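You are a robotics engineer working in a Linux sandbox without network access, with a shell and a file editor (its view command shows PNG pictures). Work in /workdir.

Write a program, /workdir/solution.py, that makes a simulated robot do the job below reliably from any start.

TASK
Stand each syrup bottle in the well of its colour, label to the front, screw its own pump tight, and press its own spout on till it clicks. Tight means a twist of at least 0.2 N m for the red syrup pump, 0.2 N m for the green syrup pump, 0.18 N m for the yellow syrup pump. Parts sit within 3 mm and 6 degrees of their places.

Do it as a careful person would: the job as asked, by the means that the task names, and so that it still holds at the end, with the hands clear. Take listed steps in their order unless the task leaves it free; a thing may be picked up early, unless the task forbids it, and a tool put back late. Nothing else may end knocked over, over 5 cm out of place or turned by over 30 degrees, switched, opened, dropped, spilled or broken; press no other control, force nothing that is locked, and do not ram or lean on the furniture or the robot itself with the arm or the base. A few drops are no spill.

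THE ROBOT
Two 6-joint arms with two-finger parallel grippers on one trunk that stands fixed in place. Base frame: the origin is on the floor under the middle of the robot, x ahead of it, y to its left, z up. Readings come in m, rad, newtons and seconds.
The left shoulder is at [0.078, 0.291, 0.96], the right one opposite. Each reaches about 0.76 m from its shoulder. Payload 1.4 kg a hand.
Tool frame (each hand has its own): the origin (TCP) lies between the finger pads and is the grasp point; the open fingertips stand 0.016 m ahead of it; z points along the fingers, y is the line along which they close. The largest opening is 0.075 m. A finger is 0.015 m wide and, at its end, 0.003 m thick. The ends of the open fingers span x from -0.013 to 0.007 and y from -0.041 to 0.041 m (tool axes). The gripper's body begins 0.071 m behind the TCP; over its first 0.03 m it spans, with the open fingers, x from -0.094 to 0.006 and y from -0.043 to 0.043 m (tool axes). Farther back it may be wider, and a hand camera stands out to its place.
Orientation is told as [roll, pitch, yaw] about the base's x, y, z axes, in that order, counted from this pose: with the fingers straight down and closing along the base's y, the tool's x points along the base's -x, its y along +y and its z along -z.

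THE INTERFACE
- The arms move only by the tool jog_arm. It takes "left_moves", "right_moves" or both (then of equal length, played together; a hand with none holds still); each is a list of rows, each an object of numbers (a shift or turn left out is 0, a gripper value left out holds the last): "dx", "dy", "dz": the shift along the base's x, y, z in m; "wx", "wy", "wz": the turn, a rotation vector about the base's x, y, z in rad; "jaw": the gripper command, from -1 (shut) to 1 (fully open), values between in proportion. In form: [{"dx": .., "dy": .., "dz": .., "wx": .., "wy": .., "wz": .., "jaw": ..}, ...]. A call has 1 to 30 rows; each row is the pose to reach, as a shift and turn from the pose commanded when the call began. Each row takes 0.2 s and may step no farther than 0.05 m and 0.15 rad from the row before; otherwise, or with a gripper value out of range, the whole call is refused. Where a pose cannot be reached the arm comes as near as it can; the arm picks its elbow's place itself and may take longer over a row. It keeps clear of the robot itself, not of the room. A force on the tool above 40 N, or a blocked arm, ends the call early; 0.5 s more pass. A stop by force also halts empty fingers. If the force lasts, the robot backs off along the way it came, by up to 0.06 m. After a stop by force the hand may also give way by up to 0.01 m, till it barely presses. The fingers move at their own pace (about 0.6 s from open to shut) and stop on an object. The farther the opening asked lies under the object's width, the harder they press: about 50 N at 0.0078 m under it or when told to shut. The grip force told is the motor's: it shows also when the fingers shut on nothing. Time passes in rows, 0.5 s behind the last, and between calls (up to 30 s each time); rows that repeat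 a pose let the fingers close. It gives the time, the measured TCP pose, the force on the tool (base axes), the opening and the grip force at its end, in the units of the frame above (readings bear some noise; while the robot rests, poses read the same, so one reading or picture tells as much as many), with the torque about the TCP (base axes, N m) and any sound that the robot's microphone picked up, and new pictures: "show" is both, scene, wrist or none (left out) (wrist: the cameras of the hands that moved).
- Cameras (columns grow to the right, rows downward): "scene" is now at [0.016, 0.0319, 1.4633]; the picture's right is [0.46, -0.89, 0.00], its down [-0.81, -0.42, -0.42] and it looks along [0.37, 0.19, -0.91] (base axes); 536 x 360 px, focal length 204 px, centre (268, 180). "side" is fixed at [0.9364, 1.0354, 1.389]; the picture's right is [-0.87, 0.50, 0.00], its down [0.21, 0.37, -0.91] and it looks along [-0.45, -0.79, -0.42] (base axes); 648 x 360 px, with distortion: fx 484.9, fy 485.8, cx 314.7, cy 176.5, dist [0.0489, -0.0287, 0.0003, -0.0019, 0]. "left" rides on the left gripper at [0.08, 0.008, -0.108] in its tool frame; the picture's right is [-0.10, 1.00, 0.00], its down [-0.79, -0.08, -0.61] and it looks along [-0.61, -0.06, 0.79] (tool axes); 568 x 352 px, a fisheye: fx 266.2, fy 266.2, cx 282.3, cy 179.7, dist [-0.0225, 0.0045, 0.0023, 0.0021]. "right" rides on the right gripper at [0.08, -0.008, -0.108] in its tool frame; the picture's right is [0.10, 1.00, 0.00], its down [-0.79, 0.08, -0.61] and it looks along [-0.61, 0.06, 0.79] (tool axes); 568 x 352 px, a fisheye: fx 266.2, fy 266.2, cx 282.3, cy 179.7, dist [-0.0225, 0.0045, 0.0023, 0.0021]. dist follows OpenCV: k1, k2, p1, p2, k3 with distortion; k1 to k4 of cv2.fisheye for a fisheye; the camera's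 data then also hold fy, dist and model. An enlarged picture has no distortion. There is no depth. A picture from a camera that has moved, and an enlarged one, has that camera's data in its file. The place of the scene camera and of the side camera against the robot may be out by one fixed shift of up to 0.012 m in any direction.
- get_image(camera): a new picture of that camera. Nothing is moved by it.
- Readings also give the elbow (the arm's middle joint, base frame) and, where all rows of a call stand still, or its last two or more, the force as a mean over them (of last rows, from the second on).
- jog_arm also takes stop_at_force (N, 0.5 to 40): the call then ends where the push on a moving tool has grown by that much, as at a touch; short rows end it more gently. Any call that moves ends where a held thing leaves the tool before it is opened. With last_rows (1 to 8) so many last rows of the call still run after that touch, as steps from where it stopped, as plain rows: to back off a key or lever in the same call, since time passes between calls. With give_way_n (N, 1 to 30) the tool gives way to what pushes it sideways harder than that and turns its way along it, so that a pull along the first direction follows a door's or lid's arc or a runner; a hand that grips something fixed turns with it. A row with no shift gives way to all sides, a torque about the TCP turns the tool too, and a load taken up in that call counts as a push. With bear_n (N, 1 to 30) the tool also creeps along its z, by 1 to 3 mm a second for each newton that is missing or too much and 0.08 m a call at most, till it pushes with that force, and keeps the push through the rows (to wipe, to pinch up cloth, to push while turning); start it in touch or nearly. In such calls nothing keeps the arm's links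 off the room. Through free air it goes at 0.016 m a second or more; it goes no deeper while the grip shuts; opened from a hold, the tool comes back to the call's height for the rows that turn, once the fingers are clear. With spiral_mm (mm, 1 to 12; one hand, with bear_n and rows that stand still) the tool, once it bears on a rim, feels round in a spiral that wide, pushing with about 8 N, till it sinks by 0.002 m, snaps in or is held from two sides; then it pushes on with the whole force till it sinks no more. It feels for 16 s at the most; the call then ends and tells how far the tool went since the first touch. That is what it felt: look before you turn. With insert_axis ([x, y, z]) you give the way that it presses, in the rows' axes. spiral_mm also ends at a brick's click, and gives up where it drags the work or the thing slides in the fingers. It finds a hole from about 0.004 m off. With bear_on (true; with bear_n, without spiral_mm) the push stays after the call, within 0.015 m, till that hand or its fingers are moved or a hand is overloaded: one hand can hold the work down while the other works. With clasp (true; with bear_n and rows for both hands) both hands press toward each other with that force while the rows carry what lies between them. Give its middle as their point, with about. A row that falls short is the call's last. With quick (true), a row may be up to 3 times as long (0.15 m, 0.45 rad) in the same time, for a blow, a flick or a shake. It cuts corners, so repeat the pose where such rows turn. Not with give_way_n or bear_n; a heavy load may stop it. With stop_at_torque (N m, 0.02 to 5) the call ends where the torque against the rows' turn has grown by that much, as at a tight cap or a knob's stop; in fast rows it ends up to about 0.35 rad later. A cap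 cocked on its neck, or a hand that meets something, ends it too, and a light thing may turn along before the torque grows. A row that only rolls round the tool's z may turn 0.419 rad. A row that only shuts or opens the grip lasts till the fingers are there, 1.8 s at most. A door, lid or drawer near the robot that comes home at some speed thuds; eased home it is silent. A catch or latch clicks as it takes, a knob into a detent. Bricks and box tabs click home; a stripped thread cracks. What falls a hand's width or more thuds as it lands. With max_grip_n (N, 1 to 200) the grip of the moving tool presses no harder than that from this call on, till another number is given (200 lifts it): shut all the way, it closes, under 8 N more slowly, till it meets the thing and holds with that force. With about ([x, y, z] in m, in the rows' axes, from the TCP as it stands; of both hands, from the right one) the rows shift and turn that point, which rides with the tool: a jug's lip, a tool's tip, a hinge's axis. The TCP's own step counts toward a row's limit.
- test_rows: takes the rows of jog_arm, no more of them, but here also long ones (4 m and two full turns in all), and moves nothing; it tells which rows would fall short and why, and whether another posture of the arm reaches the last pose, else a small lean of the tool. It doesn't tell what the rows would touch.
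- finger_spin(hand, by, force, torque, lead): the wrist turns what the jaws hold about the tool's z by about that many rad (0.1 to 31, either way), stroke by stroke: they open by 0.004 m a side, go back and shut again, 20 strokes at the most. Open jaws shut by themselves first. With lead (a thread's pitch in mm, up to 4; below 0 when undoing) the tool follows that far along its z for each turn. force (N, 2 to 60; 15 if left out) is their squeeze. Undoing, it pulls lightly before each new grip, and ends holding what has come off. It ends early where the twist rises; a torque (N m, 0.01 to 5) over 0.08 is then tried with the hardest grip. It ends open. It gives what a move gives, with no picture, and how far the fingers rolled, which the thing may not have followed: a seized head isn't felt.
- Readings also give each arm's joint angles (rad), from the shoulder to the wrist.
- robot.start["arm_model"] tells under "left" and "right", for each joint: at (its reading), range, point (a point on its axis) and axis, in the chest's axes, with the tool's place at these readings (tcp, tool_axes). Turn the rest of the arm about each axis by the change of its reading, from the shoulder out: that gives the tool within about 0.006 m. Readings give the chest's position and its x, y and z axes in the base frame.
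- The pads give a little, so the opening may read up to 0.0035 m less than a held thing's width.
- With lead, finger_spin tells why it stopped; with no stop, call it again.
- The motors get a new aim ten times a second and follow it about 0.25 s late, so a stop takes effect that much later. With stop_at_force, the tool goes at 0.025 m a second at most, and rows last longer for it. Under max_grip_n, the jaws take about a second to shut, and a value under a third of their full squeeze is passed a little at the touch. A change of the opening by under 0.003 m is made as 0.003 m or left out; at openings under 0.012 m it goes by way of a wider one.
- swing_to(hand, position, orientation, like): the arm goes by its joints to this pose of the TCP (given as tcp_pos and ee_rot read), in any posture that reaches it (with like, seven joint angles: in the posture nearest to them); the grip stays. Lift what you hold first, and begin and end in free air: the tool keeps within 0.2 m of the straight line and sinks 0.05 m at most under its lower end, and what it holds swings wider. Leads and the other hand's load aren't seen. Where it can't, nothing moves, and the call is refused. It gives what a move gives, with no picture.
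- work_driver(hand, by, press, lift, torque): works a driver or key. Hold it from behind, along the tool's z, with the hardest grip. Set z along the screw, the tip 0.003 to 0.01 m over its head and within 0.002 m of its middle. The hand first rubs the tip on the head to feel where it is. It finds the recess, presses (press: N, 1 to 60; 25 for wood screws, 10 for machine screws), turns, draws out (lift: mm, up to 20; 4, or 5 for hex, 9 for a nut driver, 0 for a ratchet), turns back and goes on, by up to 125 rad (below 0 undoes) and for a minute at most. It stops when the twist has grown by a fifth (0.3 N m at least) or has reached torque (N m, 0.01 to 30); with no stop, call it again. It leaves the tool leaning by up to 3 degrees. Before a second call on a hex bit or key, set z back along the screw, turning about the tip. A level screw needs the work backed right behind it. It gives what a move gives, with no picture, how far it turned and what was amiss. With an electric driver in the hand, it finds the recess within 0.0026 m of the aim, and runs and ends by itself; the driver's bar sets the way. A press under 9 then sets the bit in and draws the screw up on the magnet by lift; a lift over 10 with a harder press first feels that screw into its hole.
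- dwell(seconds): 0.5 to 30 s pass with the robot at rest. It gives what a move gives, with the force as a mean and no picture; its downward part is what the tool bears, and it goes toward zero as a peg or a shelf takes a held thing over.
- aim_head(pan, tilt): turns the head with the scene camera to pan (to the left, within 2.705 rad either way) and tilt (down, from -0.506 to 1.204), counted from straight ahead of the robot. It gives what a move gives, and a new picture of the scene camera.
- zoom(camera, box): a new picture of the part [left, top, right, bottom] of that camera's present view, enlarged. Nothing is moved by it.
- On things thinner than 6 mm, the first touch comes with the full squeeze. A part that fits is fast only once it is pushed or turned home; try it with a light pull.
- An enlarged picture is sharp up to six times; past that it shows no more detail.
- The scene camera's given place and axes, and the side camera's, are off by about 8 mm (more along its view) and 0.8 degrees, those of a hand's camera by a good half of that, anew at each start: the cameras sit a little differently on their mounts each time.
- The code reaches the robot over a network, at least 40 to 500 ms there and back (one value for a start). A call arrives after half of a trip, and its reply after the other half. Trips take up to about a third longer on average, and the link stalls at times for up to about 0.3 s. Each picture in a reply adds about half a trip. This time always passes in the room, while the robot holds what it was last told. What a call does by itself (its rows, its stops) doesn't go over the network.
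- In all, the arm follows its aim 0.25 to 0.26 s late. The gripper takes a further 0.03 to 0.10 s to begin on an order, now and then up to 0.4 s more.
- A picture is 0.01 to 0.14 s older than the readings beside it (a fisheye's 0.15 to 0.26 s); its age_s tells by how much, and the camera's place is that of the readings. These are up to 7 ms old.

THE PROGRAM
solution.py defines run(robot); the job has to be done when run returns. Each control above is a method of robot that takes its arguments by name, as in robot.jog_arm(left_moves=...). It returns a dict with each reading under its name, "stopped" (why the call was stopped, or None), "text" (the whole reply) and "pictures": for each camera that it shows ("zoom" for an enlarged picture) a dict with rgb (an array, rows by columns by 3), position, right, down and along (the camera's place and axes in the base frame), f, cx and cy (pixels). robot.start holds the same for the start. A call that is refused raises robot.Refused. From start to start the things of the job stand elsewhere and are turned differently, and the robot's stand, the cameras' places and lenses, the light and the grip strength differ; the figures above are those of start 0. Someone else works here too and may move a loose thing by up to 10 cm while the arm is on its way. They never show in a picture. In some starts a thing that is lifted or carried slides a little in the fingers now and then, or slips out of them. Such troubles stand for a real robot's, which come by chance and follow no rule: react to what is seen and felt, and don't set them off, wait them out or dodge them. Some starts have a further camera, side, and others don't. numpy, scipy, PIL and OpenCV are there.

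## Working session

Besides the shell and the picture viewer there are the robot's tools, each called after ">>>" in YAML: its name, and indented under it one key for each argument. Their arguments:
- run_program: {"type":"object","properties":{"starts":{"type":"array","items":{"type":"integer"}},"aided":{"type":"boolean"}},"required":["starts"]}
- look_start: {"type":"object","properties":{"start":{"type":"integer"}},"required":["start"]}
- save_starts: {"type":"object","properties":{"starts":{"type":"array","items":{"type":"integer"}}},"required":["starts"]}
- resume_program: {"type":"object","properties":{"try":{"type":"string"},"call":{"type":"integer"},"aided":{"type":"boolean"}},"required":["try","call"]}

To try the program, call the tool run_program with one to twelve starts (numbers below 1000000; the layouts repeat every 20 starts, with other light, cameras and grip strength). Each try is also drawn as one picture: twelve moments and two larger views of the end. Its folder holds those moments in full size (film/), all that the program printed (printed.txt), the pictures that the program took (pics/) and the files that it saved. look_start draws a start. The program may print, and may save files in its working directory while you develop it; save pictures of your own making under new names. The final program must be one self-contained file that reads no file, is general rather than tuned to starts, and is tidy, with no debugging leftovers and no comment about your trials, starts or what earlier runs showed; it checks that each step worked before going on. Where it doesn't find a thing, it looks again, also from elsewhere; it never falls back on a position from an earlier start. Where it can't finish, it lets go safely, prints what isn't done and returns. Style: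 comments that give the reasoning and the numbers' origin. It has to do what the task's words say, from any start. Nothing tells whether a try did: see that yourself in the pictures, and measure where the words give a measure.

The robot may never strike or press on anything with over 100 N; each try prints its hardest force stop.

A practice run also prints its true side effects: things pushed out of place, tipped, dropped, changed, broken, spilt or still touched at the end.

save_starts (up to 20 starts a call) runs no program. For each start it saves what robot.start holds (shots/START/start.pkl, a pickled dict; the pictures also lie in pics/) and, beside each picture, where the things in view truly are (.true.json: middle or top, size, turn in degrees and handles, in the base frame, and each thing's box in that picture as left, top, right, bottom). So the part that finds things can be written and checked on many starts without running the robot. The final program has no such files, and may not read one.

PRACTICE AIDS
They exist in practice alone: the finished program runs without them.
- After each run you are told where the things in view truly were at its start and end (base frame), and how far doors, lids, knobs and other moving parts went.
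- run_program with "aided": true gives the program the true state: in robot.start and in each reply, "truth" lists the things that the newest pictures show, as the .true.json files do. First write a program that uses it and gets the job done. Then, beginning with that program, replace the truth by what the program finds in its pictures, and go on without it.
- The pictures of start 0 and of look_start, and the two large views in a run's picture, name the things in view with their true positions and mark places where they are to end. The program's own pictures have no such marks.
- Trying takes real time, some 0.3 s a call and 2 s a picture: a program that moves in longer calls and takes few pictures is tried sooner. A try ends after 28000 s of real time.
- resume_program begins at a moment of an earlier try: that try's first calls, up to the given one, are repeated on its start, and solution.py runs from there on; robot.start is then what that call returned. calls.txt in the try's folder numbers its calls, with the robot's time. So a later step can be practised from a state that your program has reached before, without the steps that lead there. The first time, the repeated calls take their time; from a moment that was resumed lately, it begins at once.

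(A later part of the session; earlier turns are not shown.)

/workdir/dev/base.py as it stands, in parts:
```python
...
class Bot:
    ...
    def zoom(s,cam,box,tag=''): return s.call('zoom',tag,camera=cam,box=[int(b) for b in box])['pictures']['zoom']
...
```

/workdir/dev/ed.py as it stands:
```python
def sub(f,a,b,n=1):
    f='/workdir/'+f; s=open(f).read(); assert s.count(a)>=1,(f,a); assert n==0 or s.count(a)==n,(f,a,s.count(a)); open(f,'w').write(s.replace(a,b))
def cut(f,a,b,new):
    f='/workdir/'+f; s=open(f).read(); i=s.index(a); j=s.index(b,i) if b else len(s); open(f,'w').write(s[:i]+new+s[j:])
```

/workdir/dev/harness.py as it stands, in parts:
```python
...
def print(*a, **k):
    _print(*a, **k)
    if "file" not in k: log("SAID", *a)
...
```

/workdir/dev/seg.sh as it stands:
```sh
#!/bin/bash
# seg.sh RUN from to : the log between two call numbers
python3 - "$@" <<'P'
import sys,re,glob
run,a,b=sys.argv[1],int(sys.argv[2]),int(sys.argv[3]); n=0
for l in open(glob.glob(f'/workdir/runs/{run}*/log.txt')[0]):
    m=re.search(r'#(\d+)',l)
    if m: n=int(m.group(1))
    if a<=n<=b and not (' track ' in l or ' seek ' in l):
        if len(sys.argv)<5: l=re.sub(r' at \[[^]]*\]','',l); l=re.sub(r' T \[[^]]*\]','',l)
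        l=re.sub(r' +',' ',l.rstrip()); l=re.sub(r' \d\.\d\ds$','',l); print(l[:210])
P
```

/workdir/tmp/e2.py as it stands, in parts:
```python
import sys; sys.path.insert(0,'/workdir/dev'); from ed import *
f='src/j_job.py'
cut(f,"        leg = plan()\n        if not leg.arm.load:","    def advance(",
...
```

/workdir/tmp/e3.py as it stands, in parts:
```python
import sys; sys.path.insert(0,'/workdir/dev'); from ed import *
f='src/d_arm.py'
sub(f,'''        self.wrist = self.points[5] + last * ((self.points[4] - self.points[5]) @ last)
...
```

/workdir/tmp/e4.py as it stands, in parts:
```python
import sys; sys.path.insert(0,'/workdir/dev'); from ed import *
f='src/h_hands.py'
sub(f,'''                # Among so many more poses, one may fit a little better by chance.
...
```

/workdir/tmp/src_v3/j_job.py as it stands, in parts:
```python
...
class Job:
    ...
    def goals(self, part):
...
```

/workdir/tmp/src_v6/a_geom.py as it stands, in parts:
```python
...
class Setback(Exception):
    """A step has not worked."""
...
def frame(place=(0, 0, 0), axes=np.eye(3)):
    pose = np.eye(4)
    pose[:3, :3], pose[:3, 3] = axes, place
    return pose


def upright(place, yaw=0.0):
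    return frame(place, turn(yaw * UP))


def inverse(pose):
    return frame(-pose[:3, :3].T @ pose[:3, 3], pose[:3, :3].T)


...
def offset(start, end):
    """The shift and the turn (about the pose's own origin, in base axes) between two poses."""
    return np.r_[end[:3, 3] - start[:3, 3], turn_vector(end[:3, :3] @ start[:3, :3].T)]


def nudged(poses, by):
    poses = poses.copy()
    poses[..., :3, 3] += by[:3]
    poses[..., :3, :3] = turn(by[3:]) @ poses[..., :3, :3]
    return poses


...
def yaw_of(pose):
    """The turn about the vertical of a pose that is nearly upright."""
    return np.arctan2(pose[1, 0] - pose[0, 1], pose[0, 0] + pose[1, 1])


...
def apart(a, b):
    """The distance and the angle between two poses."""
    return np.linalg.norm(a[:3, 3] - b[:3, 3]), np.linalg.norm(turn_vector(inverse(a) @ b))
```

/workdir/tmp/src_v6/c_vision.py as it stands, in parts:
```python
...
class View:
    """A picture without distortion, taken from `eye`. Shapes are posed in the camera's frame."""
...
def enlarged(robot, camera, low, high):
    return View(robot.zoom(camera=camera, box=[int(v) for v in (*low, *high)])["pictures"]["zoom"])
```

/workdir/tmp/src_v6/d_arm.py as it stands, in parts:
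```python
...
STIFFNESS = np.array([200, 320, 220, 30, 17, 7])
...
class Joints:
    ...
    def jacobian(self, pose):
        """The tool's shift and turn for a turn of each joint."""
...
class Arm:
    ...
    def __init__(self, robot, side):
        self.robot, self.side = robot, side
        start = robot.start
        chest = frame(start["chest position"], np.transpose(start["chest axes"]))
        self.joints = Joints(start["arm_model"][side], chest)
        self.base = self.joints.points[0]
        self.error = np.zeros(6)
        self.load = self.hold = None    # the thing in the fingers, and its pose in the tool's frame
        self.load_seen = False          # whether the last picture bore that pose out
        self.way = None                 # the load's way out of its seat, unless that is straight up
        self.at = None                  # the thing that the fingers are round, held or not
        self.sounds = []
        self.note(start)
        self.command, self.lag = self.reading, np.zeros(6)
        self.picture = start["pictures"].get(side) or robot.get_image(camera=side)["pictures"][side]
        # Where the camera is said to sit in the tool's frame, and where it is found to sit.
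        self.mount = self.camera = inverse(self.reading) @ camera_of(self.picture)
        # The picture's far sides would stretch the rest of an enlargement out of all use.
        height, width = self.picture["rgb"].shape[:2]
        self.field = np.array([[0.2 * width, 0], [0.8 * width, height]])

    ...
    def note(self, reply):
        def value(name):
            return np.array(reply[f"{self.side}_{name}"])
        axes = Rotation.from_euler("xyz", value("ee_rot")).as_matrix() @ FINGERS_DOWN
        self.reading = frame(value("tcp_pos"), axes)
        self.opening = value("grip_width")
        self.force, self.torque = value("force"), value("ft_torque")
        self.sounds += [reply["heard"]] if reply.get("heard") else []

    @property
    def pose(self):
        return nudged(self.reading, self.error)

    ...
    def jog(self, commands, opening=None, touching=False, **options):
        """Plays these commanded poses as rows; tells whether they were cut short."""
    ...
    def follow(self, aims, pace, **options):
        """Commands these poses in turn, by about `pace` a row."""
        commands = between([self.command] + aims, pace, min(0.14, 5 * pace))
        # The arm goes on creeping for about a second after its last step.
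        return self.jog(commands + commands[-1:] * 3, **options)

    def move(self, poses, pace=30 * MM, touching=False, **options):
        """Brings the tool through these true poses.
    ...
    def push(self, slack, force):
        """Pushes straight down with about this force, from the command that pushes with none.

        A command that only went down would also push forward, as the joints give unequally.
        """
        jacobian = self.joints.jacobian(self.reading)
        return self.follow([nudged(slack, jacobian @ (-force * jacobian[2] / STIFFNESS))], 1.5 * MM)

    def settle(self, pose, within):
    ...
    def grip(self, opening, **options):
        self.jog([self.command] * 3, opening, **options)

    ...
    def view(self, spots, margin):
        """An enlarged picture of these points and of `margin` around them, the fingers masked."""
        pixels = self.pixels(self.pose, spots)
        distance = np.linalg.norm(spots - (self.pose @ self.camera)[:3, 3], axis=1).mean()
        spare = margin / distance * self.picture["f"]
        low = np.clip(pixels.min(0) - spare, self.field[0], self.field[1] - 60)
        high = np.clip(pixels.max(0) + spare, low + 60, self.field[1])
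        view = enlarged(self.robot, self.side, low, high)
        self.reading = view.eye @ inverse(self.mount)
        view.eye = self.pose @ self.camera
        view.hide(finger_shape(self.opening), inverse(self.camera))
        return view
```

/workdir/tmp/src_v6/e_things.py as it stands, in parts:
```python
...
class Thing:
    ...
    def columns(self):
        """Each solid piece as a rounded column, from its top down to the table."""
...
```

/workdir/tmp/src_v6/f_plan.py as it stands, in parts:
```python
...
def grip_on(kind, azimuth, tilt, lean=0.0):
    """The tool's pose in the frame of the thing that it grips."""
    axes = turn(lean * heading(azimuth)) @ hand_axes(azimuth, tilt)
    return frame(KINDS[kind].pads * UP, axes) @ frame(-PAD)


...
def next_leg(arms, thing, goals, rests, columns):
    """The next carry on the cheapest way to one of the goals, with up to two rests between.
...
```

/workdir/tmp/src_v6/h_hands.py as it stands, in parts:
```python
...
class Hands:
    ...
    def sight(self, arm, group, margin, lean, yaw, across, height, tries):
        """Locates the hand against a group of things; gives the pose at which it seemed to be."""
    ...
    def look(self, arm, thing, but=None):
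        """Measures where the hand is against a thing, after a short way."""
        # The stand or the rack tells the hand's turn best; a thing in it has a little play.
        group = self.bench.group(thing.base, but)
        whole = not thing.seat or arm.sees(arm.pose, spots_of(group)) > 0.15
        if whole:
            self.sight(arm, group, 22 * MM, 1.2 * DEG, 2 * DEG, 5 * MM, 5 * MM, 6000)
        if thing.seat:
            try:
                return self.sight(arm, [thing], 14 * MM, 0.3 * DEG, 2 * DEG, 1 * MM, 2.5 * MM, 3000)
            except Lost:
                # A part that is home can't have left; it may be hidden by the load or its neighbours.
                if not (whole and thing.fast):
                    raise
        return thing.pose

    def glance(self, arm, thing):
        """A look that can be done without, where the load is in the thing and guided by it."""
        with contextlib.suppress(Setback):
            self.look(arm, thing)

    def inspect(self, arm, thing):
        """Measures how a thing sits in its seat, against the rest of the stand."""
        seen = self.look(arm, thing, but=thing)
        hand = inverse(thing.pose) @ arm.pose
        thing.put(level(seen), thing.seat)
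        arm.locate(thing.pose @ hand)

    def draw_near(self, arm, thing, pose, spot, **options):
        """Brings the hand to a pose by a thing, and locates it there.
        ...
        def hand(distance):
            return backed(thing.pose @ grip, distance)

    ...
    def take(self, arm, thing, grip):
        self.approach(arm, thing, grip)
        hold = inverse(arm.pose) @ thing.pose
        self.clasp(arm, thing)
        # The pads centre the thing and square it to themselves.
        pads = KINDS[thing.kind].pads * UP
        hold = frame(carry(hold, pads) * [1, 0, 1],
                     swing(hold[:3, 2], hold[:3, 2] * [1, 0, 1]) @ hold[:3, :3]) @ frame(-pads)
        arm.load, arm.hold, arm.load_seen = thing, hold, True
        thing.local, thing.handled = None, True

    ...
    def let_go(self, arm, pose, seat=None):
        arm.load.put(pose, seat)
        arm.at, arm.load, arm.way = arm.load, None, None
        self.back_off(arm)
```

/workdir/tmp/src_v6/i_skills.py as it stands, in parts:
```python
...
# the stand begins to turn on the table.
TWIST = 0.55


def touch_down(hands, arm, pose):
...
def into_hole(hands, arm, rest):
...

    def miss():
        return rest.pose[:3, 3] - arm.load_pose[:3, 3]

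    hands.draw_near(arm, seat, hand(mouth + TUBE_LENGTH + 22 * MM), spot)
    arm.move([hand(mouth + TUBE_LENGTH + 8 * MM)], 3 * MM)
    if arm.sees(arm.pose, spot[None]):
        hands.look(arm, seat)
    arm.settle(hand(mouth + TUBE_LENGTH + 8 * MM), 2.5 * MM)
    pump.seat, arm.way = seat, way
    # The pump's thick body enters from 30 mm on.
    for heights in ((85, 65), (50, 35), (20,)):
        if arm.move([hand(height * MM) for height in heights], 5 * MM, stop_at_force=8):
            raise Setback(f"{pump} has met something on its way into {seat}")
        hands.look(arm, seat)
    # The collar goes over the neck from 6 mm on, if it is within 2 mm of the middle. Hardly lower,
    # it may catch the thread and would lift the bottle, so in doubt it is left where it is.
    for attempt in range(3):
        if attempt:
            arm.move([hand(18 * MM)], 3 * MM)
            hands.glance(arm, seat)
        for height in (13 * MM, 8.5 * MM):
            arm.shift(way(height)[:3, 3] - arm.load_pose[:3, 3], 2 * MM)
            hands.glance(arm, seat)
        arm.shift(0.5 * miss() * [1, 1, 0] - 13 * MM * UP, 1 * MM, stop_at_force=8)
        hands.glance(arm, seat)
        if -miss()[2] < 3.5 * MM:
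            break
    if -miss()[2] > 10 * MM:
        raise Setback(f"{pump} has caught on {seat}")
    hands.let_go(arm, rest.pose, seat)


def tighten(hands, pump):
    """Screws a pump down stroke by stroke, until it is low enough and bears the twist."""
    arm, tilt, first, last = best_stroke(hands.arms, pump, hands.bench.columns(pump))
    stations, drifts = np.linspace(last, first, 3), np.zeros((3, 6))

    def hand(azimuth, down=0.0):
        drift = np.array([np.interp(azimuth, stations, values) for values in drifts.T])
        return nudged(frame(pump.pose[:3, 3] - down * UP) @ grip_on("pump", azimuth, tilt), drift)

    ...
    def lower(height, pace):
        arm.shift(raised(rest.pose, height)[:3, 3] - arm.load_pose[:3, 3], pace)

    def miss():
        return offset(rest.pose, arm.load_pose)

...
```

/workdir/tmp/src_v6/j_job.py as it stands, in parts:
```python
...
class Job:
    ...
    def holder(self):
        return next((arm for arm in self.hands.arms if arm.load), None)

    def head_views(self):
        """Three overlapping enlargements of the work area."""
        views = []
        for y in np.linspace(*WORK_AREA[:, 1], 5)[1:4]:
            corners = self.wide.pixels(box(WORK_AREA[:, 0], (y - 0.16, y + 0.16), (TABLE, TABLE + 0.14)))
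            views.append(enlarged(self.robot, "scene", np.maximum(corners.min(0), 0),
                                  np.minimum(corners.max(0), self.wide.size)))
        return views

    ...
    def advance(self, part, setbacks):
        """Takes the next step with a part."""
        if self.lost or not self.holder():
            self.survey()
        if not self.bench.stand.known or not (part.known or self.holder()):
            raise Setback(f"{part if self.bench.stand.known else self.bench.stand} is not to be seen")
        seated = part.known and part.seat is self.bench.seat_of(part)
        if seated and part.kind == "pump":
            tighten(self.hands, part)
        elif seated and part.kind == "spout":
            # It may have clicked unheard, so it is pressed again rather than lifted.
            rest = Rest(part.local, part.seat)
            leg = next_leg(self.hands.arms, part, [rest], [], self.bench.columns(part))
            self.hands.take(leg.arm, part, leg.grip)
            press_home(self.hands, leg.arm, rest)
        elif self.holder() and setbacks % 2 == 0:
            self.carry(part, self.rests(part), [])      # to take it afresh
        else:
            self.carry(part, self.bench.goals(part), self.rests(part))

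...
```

```bash
cd /workdir; dev/seg.sh 045_start120 769 803 | cut -c1-190; echo ......; dev/seg.sh 045_start120 858 890 | cut -c1-190
```

```text
 fit519 #769 check_ f964 score 1.00 shown 0.73 m 0.98 d [-0.47 -0.18 -0.79] [-0.3 0.01 0.79]
STEP onto_stem #769 the red spout to the red pump [509.93 195.1 878. ] left az -50 tilt 30
 #770 t1552 l n24 to [ 62.02 371.57 179.49] [ -3.52 2.35 -50.25] w26.5 F [-2.0, -0.5, -0.4]
 fit520 #771 check_ f444 score 0.63 shown 0.67 m 0.76 d [ 0.73 0.02 -0.4 ] [ 0.01 -0.35 -0.15]
 fit521 #771 first_look the stand f444 score 0.90 shown 0.95 m 0.83 d [ 7.56 -26.53 6.74] [-4.47 -1.5 -0.72]
 #772 t1557 l n13 to [ 55.09 -92.03 -22.98] [-3.41 2.71 -0.42] w26.5 F [-2.8, 0.2, -0.1]
 fit522 #773 check_ f460 score 0.73 shown 0.73 m 0.78 d [ 0.14 -0.06 -0.12] [0.05 0.04 0.24]
 fit523 #773 look the stand f460 score 0.79 shown 0.72 m 0.80 d [-3.11 3.67 -0.36] [0.7 0.71 0.26]
 fit524 #774 check_ f660 score 0.70 shown 0.71 m 0.79 d [-0.5 0.03 0.27] [ 0.09 0.2 -0.02]
 fit525 #774 look the red pump f660 score 1.00 shown 1.00 m 0.93 d [ 0.01 0.11 -0. ] [ 0.05 -0.11 0. ]
 #775 t1561 l n7 to [ 3.25 4.01 -10.79] [ 1.28 -0.17 0.73] w26.5 F [0.2, 0.1, 1.9]
 fit526 #776 check_ f460 score 0.74 shown 0.74 m 0.80 d [ 0.51 -0.03 -0.27] [-0.07 -0.13 0.02]
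 fit527 #776 look the stand f460 score 0.79 shown 0.68 m 0.80 d [-0.85 1.59 -0.4 ] [-0.03 -0.01 0.26]
 fit528 #777 check_ f676 score 0.70 shown 0.72 m 0.79 d [-0.5 0.03 0.26] [ 0.11 0.11 -0.01]
 fit529 #777 look the red pump f676 score 1.00 shown 0.97 m 0.94 d [0.05 0.1 0.07] [ 0.03 -0.08 0. ]
OFF the red spout [-0.17 -4.98 31.07] [-0.93 0.03 -0.78] F [0.2 0.1 1.9]
 #778 t1565 l n10 to [ 0.17 4.98 -12.07] [0. 0. 0.] w26.5 F [0.0, 0.0, 1.1]
 fit530 #779 check_ f458 score 0.74 shown 0.72 m 0.82 d [ 0.43 -0.06 -0.18] [-0.1 -0.08 0.08]
 fit531 #779 look the stand f458 score 0.83 shown 0.74 m 0.82 d [-0.09 0.2 0.09] [-0.11 -0.09 -0.04]
 fit532 #780 check_ f753 score 0.71 shown 0.72 m 0.80 d [-0.5 0.04 0.22] [ 0.06 0.12 -0.06]
 fit533 #780 look the red pump f753 score 1.00 shown 0.84 m 0.95 d [-0.15 0.16 0.14] [ 0.03 -0.11 0. ]
OFF the red spout [-0.31 -0.09 19.36] [-0.7 0.21 -0.13] F [0. 0. 1.1]
 #781 t1569 l n7 to [ 0.31 0.09 -6.86] [0. 0. 0.] w26.5 F [-0.1, 0.0, 0.9]
 fit534 #782 check_ f458 score 0.72 shown 0.72 m 0.77 d [ 0.42 0.01 -0.17] [-0.03 -0.07 0.01]
 fit535 #782 look the stand f458 score 0.83 shown 0.74 m 0.82 d [ 0.52 -0.43 -0.02] [-0.12 -0.09 -0.09]
 fit536 #783 check_ f804 score 0.70 shown 0.70 m 0.81 d [-0.53 0.01 0.19] [ 0.09 0.15 -0. ]
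 fit537 #783 look the red pump f804 score 1.00 shown 0.77 m 0.94 d [-0.14 0.13 0.06] [ 0.06 -0.12 -0. ]
OFF the red spout [ 0.07 2.09 12.18] [-0.61 0.22 0.14] F [-0.1 0. 0.9]
 #784 t1574 l n11 to [-0.07 -2.09 -7.18] [0. 0. 0.] w26.5 F [-0.4, 1.3, 9.4]
 #785 t1577 l n11 to [-5.67 3.63 -9.05] [1.19 1.7 0.11] w26.5 F [-2.6, 0.6, 15.3]
 fit538 #786 check_ f458 score 0.63 shown 0.70 m 0.76 d [ 0.53 -0.04 -0.19] [-0.1 -0.14 0.07]
 fit539 #786 look the stand f458 score 0.68 shown 0.59 m 0.68 d [-0.77 -0.42 -2.47] [-0.27 0.4 -0.19]
 fit540 #787 check_ f738 score 0.60 shown 0.68 m 0.76 d [-0.41 0.03 0.17] [ 0.1 0.05 -0.03]
 fit541 #787 look the red pump f738 score 0.77 shown 0.74 m 0.59 d [-0.17 0.68 -6.49] [0.12 0.12 0. ]
OFF the red spout [ 3.35 -0.89 9.22] [-0.8 -0.19 0.22] F [-2.6 0.6 15.3]
 #788 t1582 l n12 to [ 4.45 -3.31 23.53] [-0.39 -1.08 0.09] w26.5 F [-1.6, -0.4, -1.6]
 fit542 #789 check_ f466 score 0.71 shown 0.73 m 0.76 d [ 0.54 0.05 -0.27] [-0.01 -0.01 -0.18]
 fit543 #789 look the stand f466 score 0.69 shown 0.72 m 0.71 d [2.24 0.1 9.9 ] [ 0.45 -0.54 0.01]
 fit544 #790 check_ f767 score 0.73 shown 0.70 m 0.82 d [-0.7 0.02 0.35] [0.08 0.09 0.02]
 fit545 #790 look the red pump f767 score 1.00 shown 0.74 m 0.83 d [ 1.71 -1.61 15.15] [0.37 0.08 0. ]
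OFF the red spout [ 0.58 -0.3 0.29] [-0.18 0.48 0.01] F [-1.6 -0.4 -1.6]
 #791 t1587 l n13 to [-0.58 0.3 18.71] [0. 0. 0.] w26.5 F [3.1, -0.5, -0.5]
 fit546 #792 check_ f458 score 0.93 shown 0.69 m 0.92 d [ 0.35 -0.03 -0.11] [-0.2 -0.12 -0.06]
 fit547 #792 look the stand f458 score 0.68 shown 0.77 m 0.69 d [ -1.28 -1.45 -14.91] [ 0.15 -0.45 0.09]
 fit548 #793 check_ f713 score 0.71 shown 0.73 m 0.81 d [-0.27 0.02 0.08] [0.11 0.04 0.01]
 fit549 #793 look the red pump f713 score 0.08 shown 0.84 m 0.17 d [ 0.65 -1.5 10.75] [ 0.05 -0.04 -0. ]
OFF the red spout [ 0.5 1.42 32.32] [0.28 1.17 0.07] F [ 3.1 -0.5 -0.5]
 #794 t1592 l n13 to [ -0.5 -1.42 -19.82] [0. 0. 0.] w26.5 F [-1.0, 1.0, 10.7]
 fit550 #795 check_ f462 score 0.57 shown 0.72 m 0.47 d [ 1.7 -0.62 -1.18] [-0.32 0.27 1.29]
 fit551 #795 check_load f462 score 0.62 shown 0.71 m 0.49 d [1.95 0.15 4.8 ] [3.51 0.46 2.03]
 fit552 #795 check_load f462 score 0.73 shown 0.73 m 0.51 d [ 3.26 -0.58 4.29] [-0.46 0.81 1.55]
 fit553 #795 check_load f462 score 0.51 shown 0.74 m 0.44 d [ 3.53 -1.26 4.1 ] [-5.32 0.57 1.54]
 fit554 #795 check_load f462 score 0.65 shown 0.73 m 0.48 d [ 1.59 0.18 -1.01] [3.35 0.49 2.07]
 fit555 #795 check_load f462 score 0.75 shown 0.73 m 0.53 d [ 2.76 -0.57 -1.41] [-0.53 0.92 1.37]
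 fit556 #795 check_load f462 score 0.53 shown 0.74 m 0.44 d [ 2.33 -1.3 -1.47] [-4.68 0.36 1.18]
 fit557 #795 check_load f462 score 0.65 shown 0.73 m 0.48 d [ 0.91 0.24 -6.65] [3.27 0.5 2.21]
 fit558 #795 check_load f462 score 0.67 shown 0.72 m 0.49 d [ 1.94 -0.58 -7.05] [-0.58 0.82 1.36]
 fit559 #795 check_load f462 score 0.63 shown 0.75 m 0.46 d [ 1.01 -1.43 -6.82] [-4.87 0.3 0.41]
 fit560 #795 look the stand f462 score 0.55 shown 0.60 m 0.62 d [-0.23 -0.44 -3.13] [-0.05 0.48 -0.09]
 fit561 #796 check_ f681 score 0.61 shown 0.74 m 0.50 d [ 0.19 0.03 -0.15] [-0.39 0.3 0.42]
 fit562 #796 check_load f681 score 0.72 shown 0.74 m 0.53 d [-0.29 0.56 6.48] [5.03 1.07 0.33]
 fit563 #796 check_load f681 score 0.69 shown 0.73 m 0.55 d [0.71 0.1 5.99] [-0.9 1.31 0.54]
 fit564 #796 check_load f681 score 0.72 shown 0.74 m 0.51 d [ 1.54 -0.49 5.63] [-7.11 1.37 0.34]
 fit565 #796 check_load f681 score 0.72 shown 0.73 m 0.55 d [-0.35 0.58 0.5 ] [4.63 1.06 0.6 ]
 fit566 #796 check_load f681 score 0.76 shown 0.73 m 0.58 d [0.06 0.18 0.39] [-0.96 1.55 0.1 ]
 fit567 #796 check_load f681 score 0.62 shown 0.75 m 0.49 d [ 0.19 -0.53 0.13] [-6.22 1.02 -0.29]
 fit568 #796 check_load f681 score 0.72 shown 0.74 m 0.54 d [-0.61 0.65 -5.35] [4.6 1.06 0.46]
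 fit569 #796 check_load f681 score 0.81 shown 0.73 m 0.58 d [-0.35 0.17 -5.38] [-0.81 1.62 0.01]
 fit570 #796 check_load f681 score 0.63 shown 0.73 m 0.50 d [-0.34 -0.57 -5.65] [-6.06 0.96 -0.53]
 fit571 #796 look the red pump f681 score 0.12 shown 0.90 m 0.22 d [-0.1 -0.45 11.09] [0.01 0.03 0. ]
OFF the red spout [ 4.77 -4.5 26.77] [-0.86 1.16 1.26] F [-1. 1. 10.7]
 #797 t1602 l n26 to [ -4.77 4.5 -21.77] [0. 0. 0.] w26.5 F [1.1, -5.2, 12.9]
 #798 t1605 l n13 to [ -6.78 4.39 -10.86] [1.42 2.08 0.34] w26.5 F [0.4, -6.9, 16.1]
 fit572 #799 check_ f466 score 0.23 shown 0.75 m 0.24 d [-1.24 -0.69 -2. ] [-0.44 0.09 1.34]
 fit573 #799 check_load f466 score 0.16 shown 0.84 m 0.25 d [ 2.75 0.12 -0.91] [ 1.45 -0.19 2.32]
 fit574 #799 check_load f466 score 0.12 shown 0.81 m 0.24 d [-1.76 -0.31 1.13] [-0.04 -0.04 0.71]
 fit575 #799 check_load f466 score 0.19 shown 0.85 m 0.24 d [ 1.8 0.13 -0.87] [ 0.36 0.09 -0.04]
 fit576 #799 check_load f466 score 0.30 shown 0.67 m 0.28 d [ 3.68 -0.27 10.02] [-0.39 0.09 1.34]
 fit577 #799 check_load f466 score 0.36 shown 0.69 m 0.27 d [5.23 1.04 9.1 ] [ 0.61 0.27 -7.06]
 fit578 #799 check_load f466 score 0.23 shown 0.76 m 0.21 d [-2.96 -1.21 0.27] [-1.25 -0.06 1.05]
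 fit579 #799 check_load f466 score 0.37 shown 0.68 m 0.27 d [ 5.19 -0.39 2.89] [-1.9 0.57 0.65]
 fit580 #799 check_load f466 score 0.32 shown 0.66 m 0.27 d [ 4.37 -0.28 3.64] [-1.65 0.44 -0.24]
 fit581 #799 check_load f466 score 0.12 shown 0.64 m 0.20 d [ 2.53 -1.21 4.87] [-0.73 0.61 3.05]
 fit582 #799 look the stand f466 score 0.50 shown 0.26 m 0.53 d [-4.4 2.45 -4.24] [ 0.08 1.17 -0.76]
 fit583 #800 check_ f603 score 0.21 shown 0.77 m 0.17 d [-2.61 -0.65 -1.01] [ 0.21 -0.05 1.48]
 fit584 #800 check_load f603 score 0.19 shown 0.86 m 0.24 d [ 2.22 0.1 -0.56] [ 0.68 -0.2 2.17]
 fit585 #800 check_load f603 score 0.13 shown 0.84 m 0.22 d [-0.05 -0.16 0.26] [ 2.15 -0.27 1.61]
 fit586 #800 check_load f603 score 0.16 shown 0.83 m 0.23 d [-0.52 -0.31 0.61] [-2.16 0.19 -0.03]
 fit587 #800 check_load f603 score 0.41 shown 0.69 m 0.25 d [5.25 0.55 9.31] [ 2.24 0.22 -6.93]
 fit588 #800 check_load f603 score 0.30 shown 0.67 m 0.22 d [ 4.55 -0.08 9.6 ] [-1.95 0.36 0.34]
 fit589 #800 check_load f603 score 0.27 shown 0.74 m 0.20 d [-4.41 -1.07 1.4 ] [-1.29 -0.01 0.7 ]
 fit590 #800 check_load f603 score 0.33 shown 0.70 m 0.24 d [ 5.13 -0.54 2.93] [-3.92 0.64 0.56]
 fit591 #800 check_load f603 score 0.38 shown 0.68 m 0.28 d [5.06 0.98 3.15] [ 0.54 0.45 -7.33]
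 fit592 #800 check_load f603 score 0.15 shown 0.65 m 0.20 d [ 3.24 -1.32 4.27] [-2.05 1.02 4.42]
SAID the red spout is not seen in the fingers
 #801 t1611 l n11 to [ 32.49 -27.95 51.53] [-7.69 -9.1 -1.73] w26.5 F [-0.4, 0.6, -1.9]
STEP onto_stem #801 the red spout to the red pump [509.93 195.1 878. ] left az -52 tilt 32
 #802 t1614 l n11 to [-85.26 102.04 20.11] [ 6.79 5.12 -0.49] w26.5 F [-0.1, 0.2, -0.8]
 fit593 #803 check_ f453 score 0.32 shown 0.73 m 0.30 d [-1.6 -0.57 -2.61] [-0.05 -0.49 1.67]
 fit594 #803 check_load f453 score 0.28 shown 0.78 m 0.27 d [ 3.12 0.87 -1.33] [ 2.03 -0.17 0.13]
 fit595 #803 check_load f453 score 0.43 shown 0.79 m 0.34 d [ 5.18 -0.56 5.49] [ 1.08 10.72 0.45]
 fit596 #803 check_load f453 score 0.33 shown 0.77 m 0.31 d [ 5.15 -1.16 5.25] [-3.3 9.58 -0.61]
 fit597 #803 check_load f453 score 0.79 shown 0.70 m 0.58 d [1.44 0.19 3.75] [ 7. 18.07 -0.49]
 fit598 #803 check_load f453 score 0.64 shown 0.73 m 0.61 d [ 3.08 -0.23 2.09] [ 0.66 15.59 -0.24]
 fit599 #803 check_load f453 score 0.35 shown 0.75 m 0.35 d [ 3.44 -1. 1.01] [-3.91 12.37 -0.08]
 fit600 #803 check_load f453 score 0.81 shown 0.71 m 0.56 d [ 1.46 0.24 -2.31] [ 7.01 17.92 -0.33]
 fit601 #803 check_load f453 score 0.81 shown 0.68 m 0.73 d [-1.66 -0.58 0.32] [ 0.32 21.72 2.76]
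 fit602 #803 check_load f453 score 0.75 shown 0.68 m 0.58 d [-0.72 -0.56 -0.37] [-5.96 20.59 1.22]
SLID #803 the red spout [-1.47 0.02 1.58] [ 0.32 21.72 2.76]
 fit603 #803 first_look the stand f453 score 0.62 shown 0.95 m 0.63 d [ 8.11 -4.09 12.86] [-0.72 -2.19 0.76]
......
 fit717 #858 check_ f1090 score 0.30 shown 0.70 m 0.30 d [-2.85 -0.11 1.12] [-2.7 1.66 0.35]
 fit718 #858 check_load f1090 score 0.30 shown 0.90 m 0.23 d [15.61 0.01 -1.99] [ 0.83 1.38 -1.05]
 fit719 #858 check_load f1090 score 0.12 shown 0.85 m 0.24 d [ 4.55 -0.3 1.11] [-7.85 7.45 0.41]
 fit720 #858 check_load f1090 score 0.17 shown 0.88 m 0.18 d [ 6.9 -0.56 -0.62] [-3.86 9.25 3.21]
 fit721 #858 check_load f1090 score 0.35 shown 0.76 m 0.60 d [-0.92 0.32 -0.52] [-1.16 -0.23 -0.06]
 fit722 #858 check_load f1090 score 0.27 shown 0.72 m 0.32 d [-2.56 0.13 0.88] [-4.91 1.65 0.56]
 fit723 #858 check_load f1090 score 0.16 shown 0.75 m 0.24 d [ 1.61 0.6 -0.04] [-0.17 -0.61 1.24]
 fit724 #858 check_load f1090 score 0.12 shown 0.73 m 0.21 d [ 3.67 -0.07 -0.68] [ 1.76 -2.13 -0.36]
 fit725 #858 check_load f1090 score 0.07 shown 0.74 m 0.20 d [ 4.25 0.06 -1.49] [ 1.41 -1.38 0.65]
 fit726 #858 check_load f1090 score 0.06 shown 0.70 m 0.16 d [ 1.3 -0.08 -0.52] [ 0.78 -1.35 0.43]
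SLID #858 the green spout [-0.93 0.3 -0.52] [-9.16 -0.21 -0.04]
STEP onto_stem #858 the green spout to the green pump [445.07 140.46 878. ] left az -50 tilt 39
 #859 t1795 l n25 to [-90.17 309.86 99.41] [ 3.64 -0.68 46.31] w27.5 F [-0.9, 0.1, 0.6]
 fit727 #860 check_ f301 score 0.92 shown 0.71 m 0.86 d [ 1.05 -0.05 -0.07] [ 0.06 0.55 -0.18]
 fit728 #860 first_look the stand f301 score 0.69 shown 0.93 m 0.71 d [-1.52 -1.39 -3.46] [-1.9 -0.68 -0.11]
 #861 t1801 l n17 to [ 49.63 -58.56 56.78] [-2.07 0.78 0.02] w27.5 F [0.6, 0.5, 0.9]
 fit729 #862 check_ f332 score 0.97 shown 0.78 m 0.93 d [ 0.21 -0.03 -0.07] [-0.22 -0.68 -0.04]
 fit730 #862 look the stand f332 score 0.62 shown 0.79 m 0.66 d [-0.52 1.12 0.69] [0.69 0.59 0.09]
 fit731 #863 check_ f608 score 1.00 shown 0.74 m 0.96 d [-0.73 0. 0.09] [0.2 0.2 0.02]
 fit732 #863 look the green pump f608 score 1.00 shown 1.00 m 0.94 d [-0.13 -0.27 -0.2 ] [ 0.07 -0.07 0. ]
 #864 t1805 l n7 to [ 0.45 -0.46 -11.33] [ 0.97 -0.17 0.24] w27.5 F [0.8, 0.4, 1.1]
 fit733 #865 check_ f326 score 1.00 shown 0.74 m 0.95 d [0.25 0.02 0.05] [ 0.16 -0.08 -0.07]
 fit734 #865 look the stand f326 score 0.65 shown 0.84 m 0.68 d [-0.28 0.07 -0.06] [-0.07 -0.09 -0.07]
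 fit735 #866 check_ f660 score 0.99 shown 0.74 m 0.95 d [-0.21 0.04 -0.06] [0.16 0.07 0.18]
 fit736 #866 look the green pump f660 score 1.00 shown 1.00 m 0.94 d [-0.11 -0.22 -0.07] [ 0.08 -0.09 0. ]
OFF the green spout [ 0.9 0.77 28.91] [ 0.32 -0.08 0.38] F [0.8 0.4 1.1]
 #867 t1809 l n8 to [-0.9 -0.77 -9.91] [0. 0. 0.] w27.5 F [0.1, 0.0, 1.0]
 fit737 #868 check_ f312 score 1.00 shown 0.75 m 0.92 d [ 0.89 0.04 -0.19] [ 0.51 -0.08 0.01]
 fit738 #868 look the stand f312 score 0.67 shown 0.89 m 0.71 d [-0.32 0.32 0.3 ] [-0.05 -0.05 0.04]
 fit739 #869 check_ f708 score 0.97 shown 0.76 m 0.95 d [-0.74 -0.02 0.15] [-0.14 0.12 0.05]
 fit740 #869 look the green pump f708 score 1.00 shown 0.92 m 0.95 d [-0. -0.13 0.05] [ 0.01 -0.05 -0. ]
OFF the green spout [-0.59 -1.28 18.7 ] [ 0.82 -0.46 0.18] F [0.1 0. 1. ]
 #870 t1813 l n7 to [ 0.59 1.28 -6.2 ] [0. 0. 0.] w27.5 F [1.1, 0.4, 1.2]
 fit741 #871 check_ f308 score 1.00 shown 0.75 m 0.93 d [ 0.73 0.02 -0.15] [ 0.4 -0.07 -0.09]
 fit742 #871 look the stand f308 score 0.68 shown 0.91 m 0.71 d [-0.77 1.4 -0.22] [-0.08 0.03 0.19]
 fit743 #872 check_ f748 score 0.97 shown 0.76 m 0.94 d [-0.82 -0.03 0.17] [-0.27 0.12 0.1 ]
 fit744 #872 look the green pump f748 score 1.00 shown 0.88 m 0.95 d [-0.06 -0.14 0.08] [ 0.05 -0.07 -0. ]
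OFF the green spout [-1.72 -0.66 13.15] [ 0.9 -0.5 0.22] F [1.1 0.4 1.2]
 #873 t1818 l n12 to [ 1.72 0.66 -8.15] [0. 0. 0.] w27.5 F [0.0, -0.1, 0.6]
 #874 t1822 l n14 to [ -9.67 4.41 -10.64] [1.09 2.65 0.42] w27.5 F [-2.1, 0.3, 3.2]
 fit745 #875 check_ f299 score 0.96 shown 0.77 m 0.84 d [ 0.5 0.01 -0.17] [ 0.34 -0.07 -0.09]
 fit746 #875 look the stand f299 score 0.68 shown 0.91 m 0.72 d [-0.94 0.77 -0.77] [-0.2 0.04 0.04]
 fit747 #876 check_ f825 score 0.92 shown 0.72 m 0.86 d [-1.08 0.02 0.35] [ 0.05 -0.09 -0.01]
 fit748 #876 look the green pump f825 score 1.00 shown 0.71 m 0.96 d [-0.19 -0.34 -0.16] [ 0.21 -0.08 -0. ]
OFF the green spout [0.54 0. 1.46] [ 0.65 -1.1 0.41] F [-2.1 0.3 3.2]
STEP press_home #876 the green spout to the green pump [445.07 140.46 878. ] left az -50 tilt 39
 #877 t1826 l n8 to [-3.41 1.28 -6.31] [0.29 0.68 0.51] w27.0 F [-1.6, 0.1, 12.1]
 #878 t1829 l n9 to [-5.05 2.37 -5.53] [0.58 1.36 0.22] w26.8 F [-2.7, 1.2, 15.7]
 #879 t1832 l n9 to [-5.29 2.35 -5.84] [0.56 1.44 0.23] w26.6 F [-3.9, 1.9, 19.4]
 #880 t1834 l n9 to [-5.05 2.53 -5.72] [0.64 1.37 0.21] w26.6 F [-5.2, 2.1, 20.1]
 #881 t1836 l n8 to [-4.71 2.42 -4.99] [0.61 1.22 0.19] w26.6 F [-4.6, 1.2, 22.5]
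 #882 t1839 l n9 to [-5.02 2.32 -5.22] [0.56 1.3 0.19] w26.5 F [-7.4, 2.0, 27.2]
 #883 t1841 l n8 to [-4.53 2.44 -4.64] [0.62 1.13 0.15] w26.5 F [-9.9, 4.3, 31.5]
 #884 t1848 l n30 to [ 29.05 -13.89 31.4 ] [-3.44 -7.72 -1.2 ] w26.5 F [1.1, -0.5, 6.1]
 #885 t1851 l n11 to [ 7.75 -3.7 8.37] [-0.92 -2.06 -0.32] w26.5 F [1.7, -0.3, 3.1]
 #886 t1852 l n3 to [0. 0. 0.] [0. 0. 0.] w44.5 F [-0.4, 0.1, 0.5]
 #887 t1855 l n9 to [-42.77 33.26 68.98] [-0.55 -0.59 0.53] w44.5 F [0.8, 0.1, -1.5]
 fit749 #888 look the stand f370 score 0.72 shown 1.00 m 0.72 d [ 1.21 -1.24 1.76] [-0.52 -0.76 -0.31]
 fit750 #889 look the green spout f1570 score 0.73 shown 1.00 m 0.80 d [ 0.05 -0.21 1.34] [ 0.26 0.05 -0.13]
SEEN the green spout [-0.18 -0.03 35.33] yaw -0.1
SAID the green spout does not click
 #890 t1861 l n17 to [-173.53 321.36 32.72] [-0.91 25.16 89.8 ] w44.5 F [-1.7, -1.5, -0.8]
```

```bash
cd /workdir; cat runs/0[3-4]*/log.txt | grep -o "{'heard.*" | sort | uniq -c; cat runs/048_start120/printed.txt | cut -c1-400 | head -20; grep -h "SLID.*spout" runs/04[45]*/log.txt runs/039*/log.txt | cut -c1-120
```

```text
      1 {'heard': 'pop'}
    141 {'heard': 'snap'}
     55 {'heard': 'thud'}
['stopped', 'text', 'time_s', 'chest position', 'chest axes', 'head pan, tilt', 'heard', '2.77 times; it has an f, cx and cy of its own', 'truth', 'pictures', 'arm_model'] 2.77 times; it has an f, cx and cy of its own
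zoom None None None  [('red pump spout', [0.495, 0.198, 0.889], 1)]
zoom None None None  [('red pump spout', [0.495, 0.198, 0.889], 1)]
up 1583.0 [0.5055, 0.1886, 0.9131] [3.5, -1.7, -1.1]  [('red pump spout', [0.495, 0.197, 0.903], 1), ('red syrup bottle', [0.503, 0.186, 0.813], 1)]
SLID #803 the red spout [-1.47  0.02  1.58] [ 0.32 21.72  2.76]
SLID #814 the red spout [ 5.08  0.17 -0.  ] [-5.33  0.64  0.04]
SLID #858 the green spout [-0.93  0.3  -0.52] [-9.16 -0.21 -0.04]
SLID #727 the red spout [-0.68 -0.83  0.57] [ 7.07  5.98 -0.19]
SLID #772 the green spout [ 0.7  -0.03  0.12] [ 9.06  2.99 -0.29]
SLID #834 the yellow spout [-0.88 -0.11 -0.32] [4.78 0.23 0.14]
SLID #718 the red spout [ 1.73 -0.65  2.41] [-0.01 -0.36  0.03]
SLID #824 the yellow spout [1.9  0.02 3.71] [ 1.07 -0.39  0.65]
SLID #815 the red spout [ 3.07 -1.    1.26] [-1.25 -0.24  1.38]
SLID #858 the green spout [-0.43 -0.09  3.87] [-1.   -5.08  3.52]
SLID #831 the yellow spout [ 0.01 -0.48 -2.44] [ 2.2   5.29 -0.93]
SLID #836 the yellow spout [-3.49  1.33  0.94] [-2.56 -4.46  0.84]
SLID #744 the red spout [-2.41 -1.96  3.14] [ 4.96 -5.43 -1.33]
SLID #756 the red spout [-5.86  1.17  2.56] [ 0.48  0.85 -1.25]
SLID #760 the red spout [-0.84  0.49  3.95] [ 0.2  -0.51  2.07]
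SLID #772 the red spout [-1.1   0.12 -3.3 ] [ 0.19  0.6  -0.77]
SLID #774 the red spout [-1.01 -0.31  7.45] [-0.02 -2.76  0.12]
SLID #778 the red spout [-0.59  0.59 -6.83] [ 0.2   0.06 -0.39]
SLID #891 the yellow spout [ 1.77 -0.01  3.17] [ 0.38 -0.96  0.2 ]
SLID #817 the yellow spout [0.29 0.2  0.19] [0.02 0.03 4.15]
SLID #1150 the yellow spout [-0.07  2.05 -3.32] [-0.19 -3.17  1.3 ]
SLID #733 the yellow spout [-3.76 -0.07 -1.64] [-0.46  0.49 -0.19]
SLID #755 the yellow spout [-0.32 -0.29  0.43] [ 0.1  -0.05 -6.72]
SLID #759 the yellow spout [ 0.07 -0.1  -0.03] [0.12 0.04 4.7 ]
SLID #947 the green spout [-2.38  1.92 -0.84] [-0.34  0.25 -1.66]
SLID #910 the yellow spout [ 0.16 -0.08  0.05] [ 0.03 -0.16  4.01]
SLID #764 the red spout [ 0.19 -0.08  0.2 ] [3.77 0.31 2.42]
```

```bash
cd /workdir; cat > tmp/e1.py <<'E'
import sys; sys.path.insert(0,'/workdir/dev')
from ed import *
sub('src/c_vision.py','''    return View(robot.zoom(camera=camera, box=[int(v) for v in (*low, *high)])["pictures"]["zoom"])''',
'''    """A view of a part of a camera's picture, and the reply that it came with."""
    reply = robot.zoom(camera=camera, box=[int(v) for v in (*low, *high)])
    return View(reply["pictures"]["zoom"]), reply''')
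sub('src/d_arm.py','''        self.sounds = []
''','''        self.heard = ""                 # the sounds since the last grip on a thing
''')
sub('src/d_arm.py','''        self.sounds += [reply["heard"]] if reply.get("heard") else []
''','''        self.listen(reply)

    def listen(self, reply):
        self.heard += str(reply.get("heard") or "")
''')
sub('src/d_arm.py','''        view = enlarged(self.robot, self.side, low, high)
''','''        view, reply = enlarged(self.robot, self.side, low, high)
        self.listen(reply)
''')
sub('src/d_arm.py','''        return self.follow([nudged(slack, jacobian @ (-force * jacobian[2] / STIFFNESS))], 1.5 * MM)
''','''        give = jacobian @ (-force * jacobian[2] / STIFFNESS)
        return self.follow([nudged(slack, give)], 1.5 * MM, touching=True)
''')
sub('src/d_arm.py','self.jog([self.command] * 3, opening, **options)','self.jog([self.command] * 3, opening, touching=True, **options)')
sub('src/j_job.py','''            views.append(enlarged(self.robot, "scene", np.maximum(corners.min(0), 0),
                                  np.minimum(corners.max(0), self.wide.size)))
''','''            views.append(enlarged(self.robot, "scene", np.maximum(corners.min(0), 0),
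                                  np.minimum(corners.max(0), self.wide.size))[0])
''')
sub('src/h_hands.py','''        arm.load, arm.hold, arm.load_seen = thing, hold, True
''','''        arm.load, arm.hold, arm.load_seen, arm.heard = thing, hold, True, ""
''')
sub('src/h_hands.py','''        if thing.seat:
            try:
                return self.sight(arm, [thing], 14 * MM, 0.3 * DEG, 2 * DEG, 1 * MM, 2.5 * MM, 3000)
''','''        if thing.seat:
            yaw = (6 if thing.kind == "spout" else 2) * DEG     # a spout spins at a touch
            try:
                return self.sight(arm, [thing], 14 * MM, 0.3 * DEG, yaw, 1 * MM, 2.5 * MM, 3000)
''')
sub('src/i_skills.py','''            raise Setback(f"{pump} has met something on its way into {seat}")
        hands.look(arm, seat)
''','''            raise Setback(f"{pump} has met something on its way into {seat}")
        (hands.glance if heights[-1] > 30 else hands.look)(arm, seat)
''')
cut('src/i_skills.py','''    def miss():
        return offset(rest.pose, arm.load_pose)
''',None,'''    def miss():
        return offset(rest.pose, arm.load_pose)

    def found():
        hands.glance(arm, pump)
        return miss()[2] < 4 * MM or CLICK in arm.heard

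    hands.draw_near(arm, pump, hand(40 * MM), rest.pose[:3, 3])
    spout.seat = pump
    for _ in range(6):
        arm.move([hand(28 * MM)], 3 * MM)
        hands.look(arm, pump)
        # The stem's tip stands 9.7 mm over the spout's place.
        for height in (19 * MM, 12.5 * MM):
            lower(height, 2 * MM)
            hands.look(arm, pump)
        if np.linalg.norm(miss()[3:]) > 3 * DEG:
            continue
        lower(5 * MM, 1 * MM)
        arm.push(arm.command, 8)
        if found():
            break
        # Perched on the tip, it may yet slip on and click, and would then lift the bottle. So the
        # push is taken off before a last look.
        pushing = arm.command
        arm.push(arm.slack, 0)
        if found():
            arm.follow([pushing], 1.5 * MM, touching=True)
            break
    else:
        raise Setback(f"{spout} does not find its stem")
    press_home(hands, arm, rest)


def press_home(hands, arm, rest):
    """Presses a spout, which sits about 1 mm high on its stem, until it clicks."""
    spout, stem = arm.load, rest.pose[:3, 3]
    # Up to the click it turns freely on the stem; after that it would turn the pump along.
    for _ in range(3):
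        skew = yaw_of(rest.pose @ inverse(arm.load_pose))
        if abs(skew) > 3 * DEG and CLICK not in arm.heard:
            by = offset(arm.pose, upright(stem, skew) @ frame(-stem) @ arm.pose)
            arm.follow([nudged(arm.command, by)], 3 * MM, touching=True, stop_at_torque=0.25)
            hands.glance(arm, rest.seat)
    # If it is cocked between the pads, a push rights it there and so binds it on the stem.
    slack, cocked = arm.slack, abs(arm.hold[1, 2]) > np.sin(4 * DEG)
    for force in range(10, 35, 4):
        if cocked or CLICK in arm.heard or arm.force[2] > 33:
            break
        arm.push(slack, force)
    # Without some push left, the hand would spring back and lift the bottle by the spout.
    arm.push(slack, 4)
    hands.let_go(arm, rest.pose, rest.seat)
    spout.fast = CLICK in arm.heard
    hands.inspect(arm, spout)
    if not spout.fast:
        raise Setback(f"{spout} is on its stem, but has not clicked")
    distance, angle = apart(spout.pose, rest.pose)
    if distance > 3 * MM or angle > 6 * DEG:
        print(f"{spout} has clicked, but seems {distance / MM:.0f} mm and {angle / DEG:.0f} degrees off")


def press_again(hands, spout):
    """Takes a spout that is on its stem afresh, squarely, and presses it without lifting it."""
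    bench = hands.bench
    leg = next_leg(hands.arms, spout, bench.goals(spout), [], bench.columns(spout))
    hands.take(leg.arm, spout, grip_on("spout", *np.radians(leg.way[1])))
    hands.glance(leg.arm, spout.seat)
    press_home(hands, leg.arm, leg.rest)
''')
sub('src/i_skills.py','''TWIST = 0.55
''','''TWIST = 0.55
CLICK = "snap"      # as the microphone names it
''')
cut('src/j_job.py','''            # It may have clicked unheard''','''        elif self.holder() and setbacks''','''            press_again(self.hands, part)
''')
E
python3 tmp/e1.py && dev/build.sh && grep -n "sounds" src/*.py dev/harness.py; grep -n "enlarged(" dev/*.py | head
```

```text
src/d_arm.py:91:        self.heard = ""                 # the sounds since the last grip on a thing
dev/x20.py:13:        views.append(enlarged(robot, "scene", np.maximum(corners.min(0), 0), np.minimum(corners.max(0), wide.size)))
```

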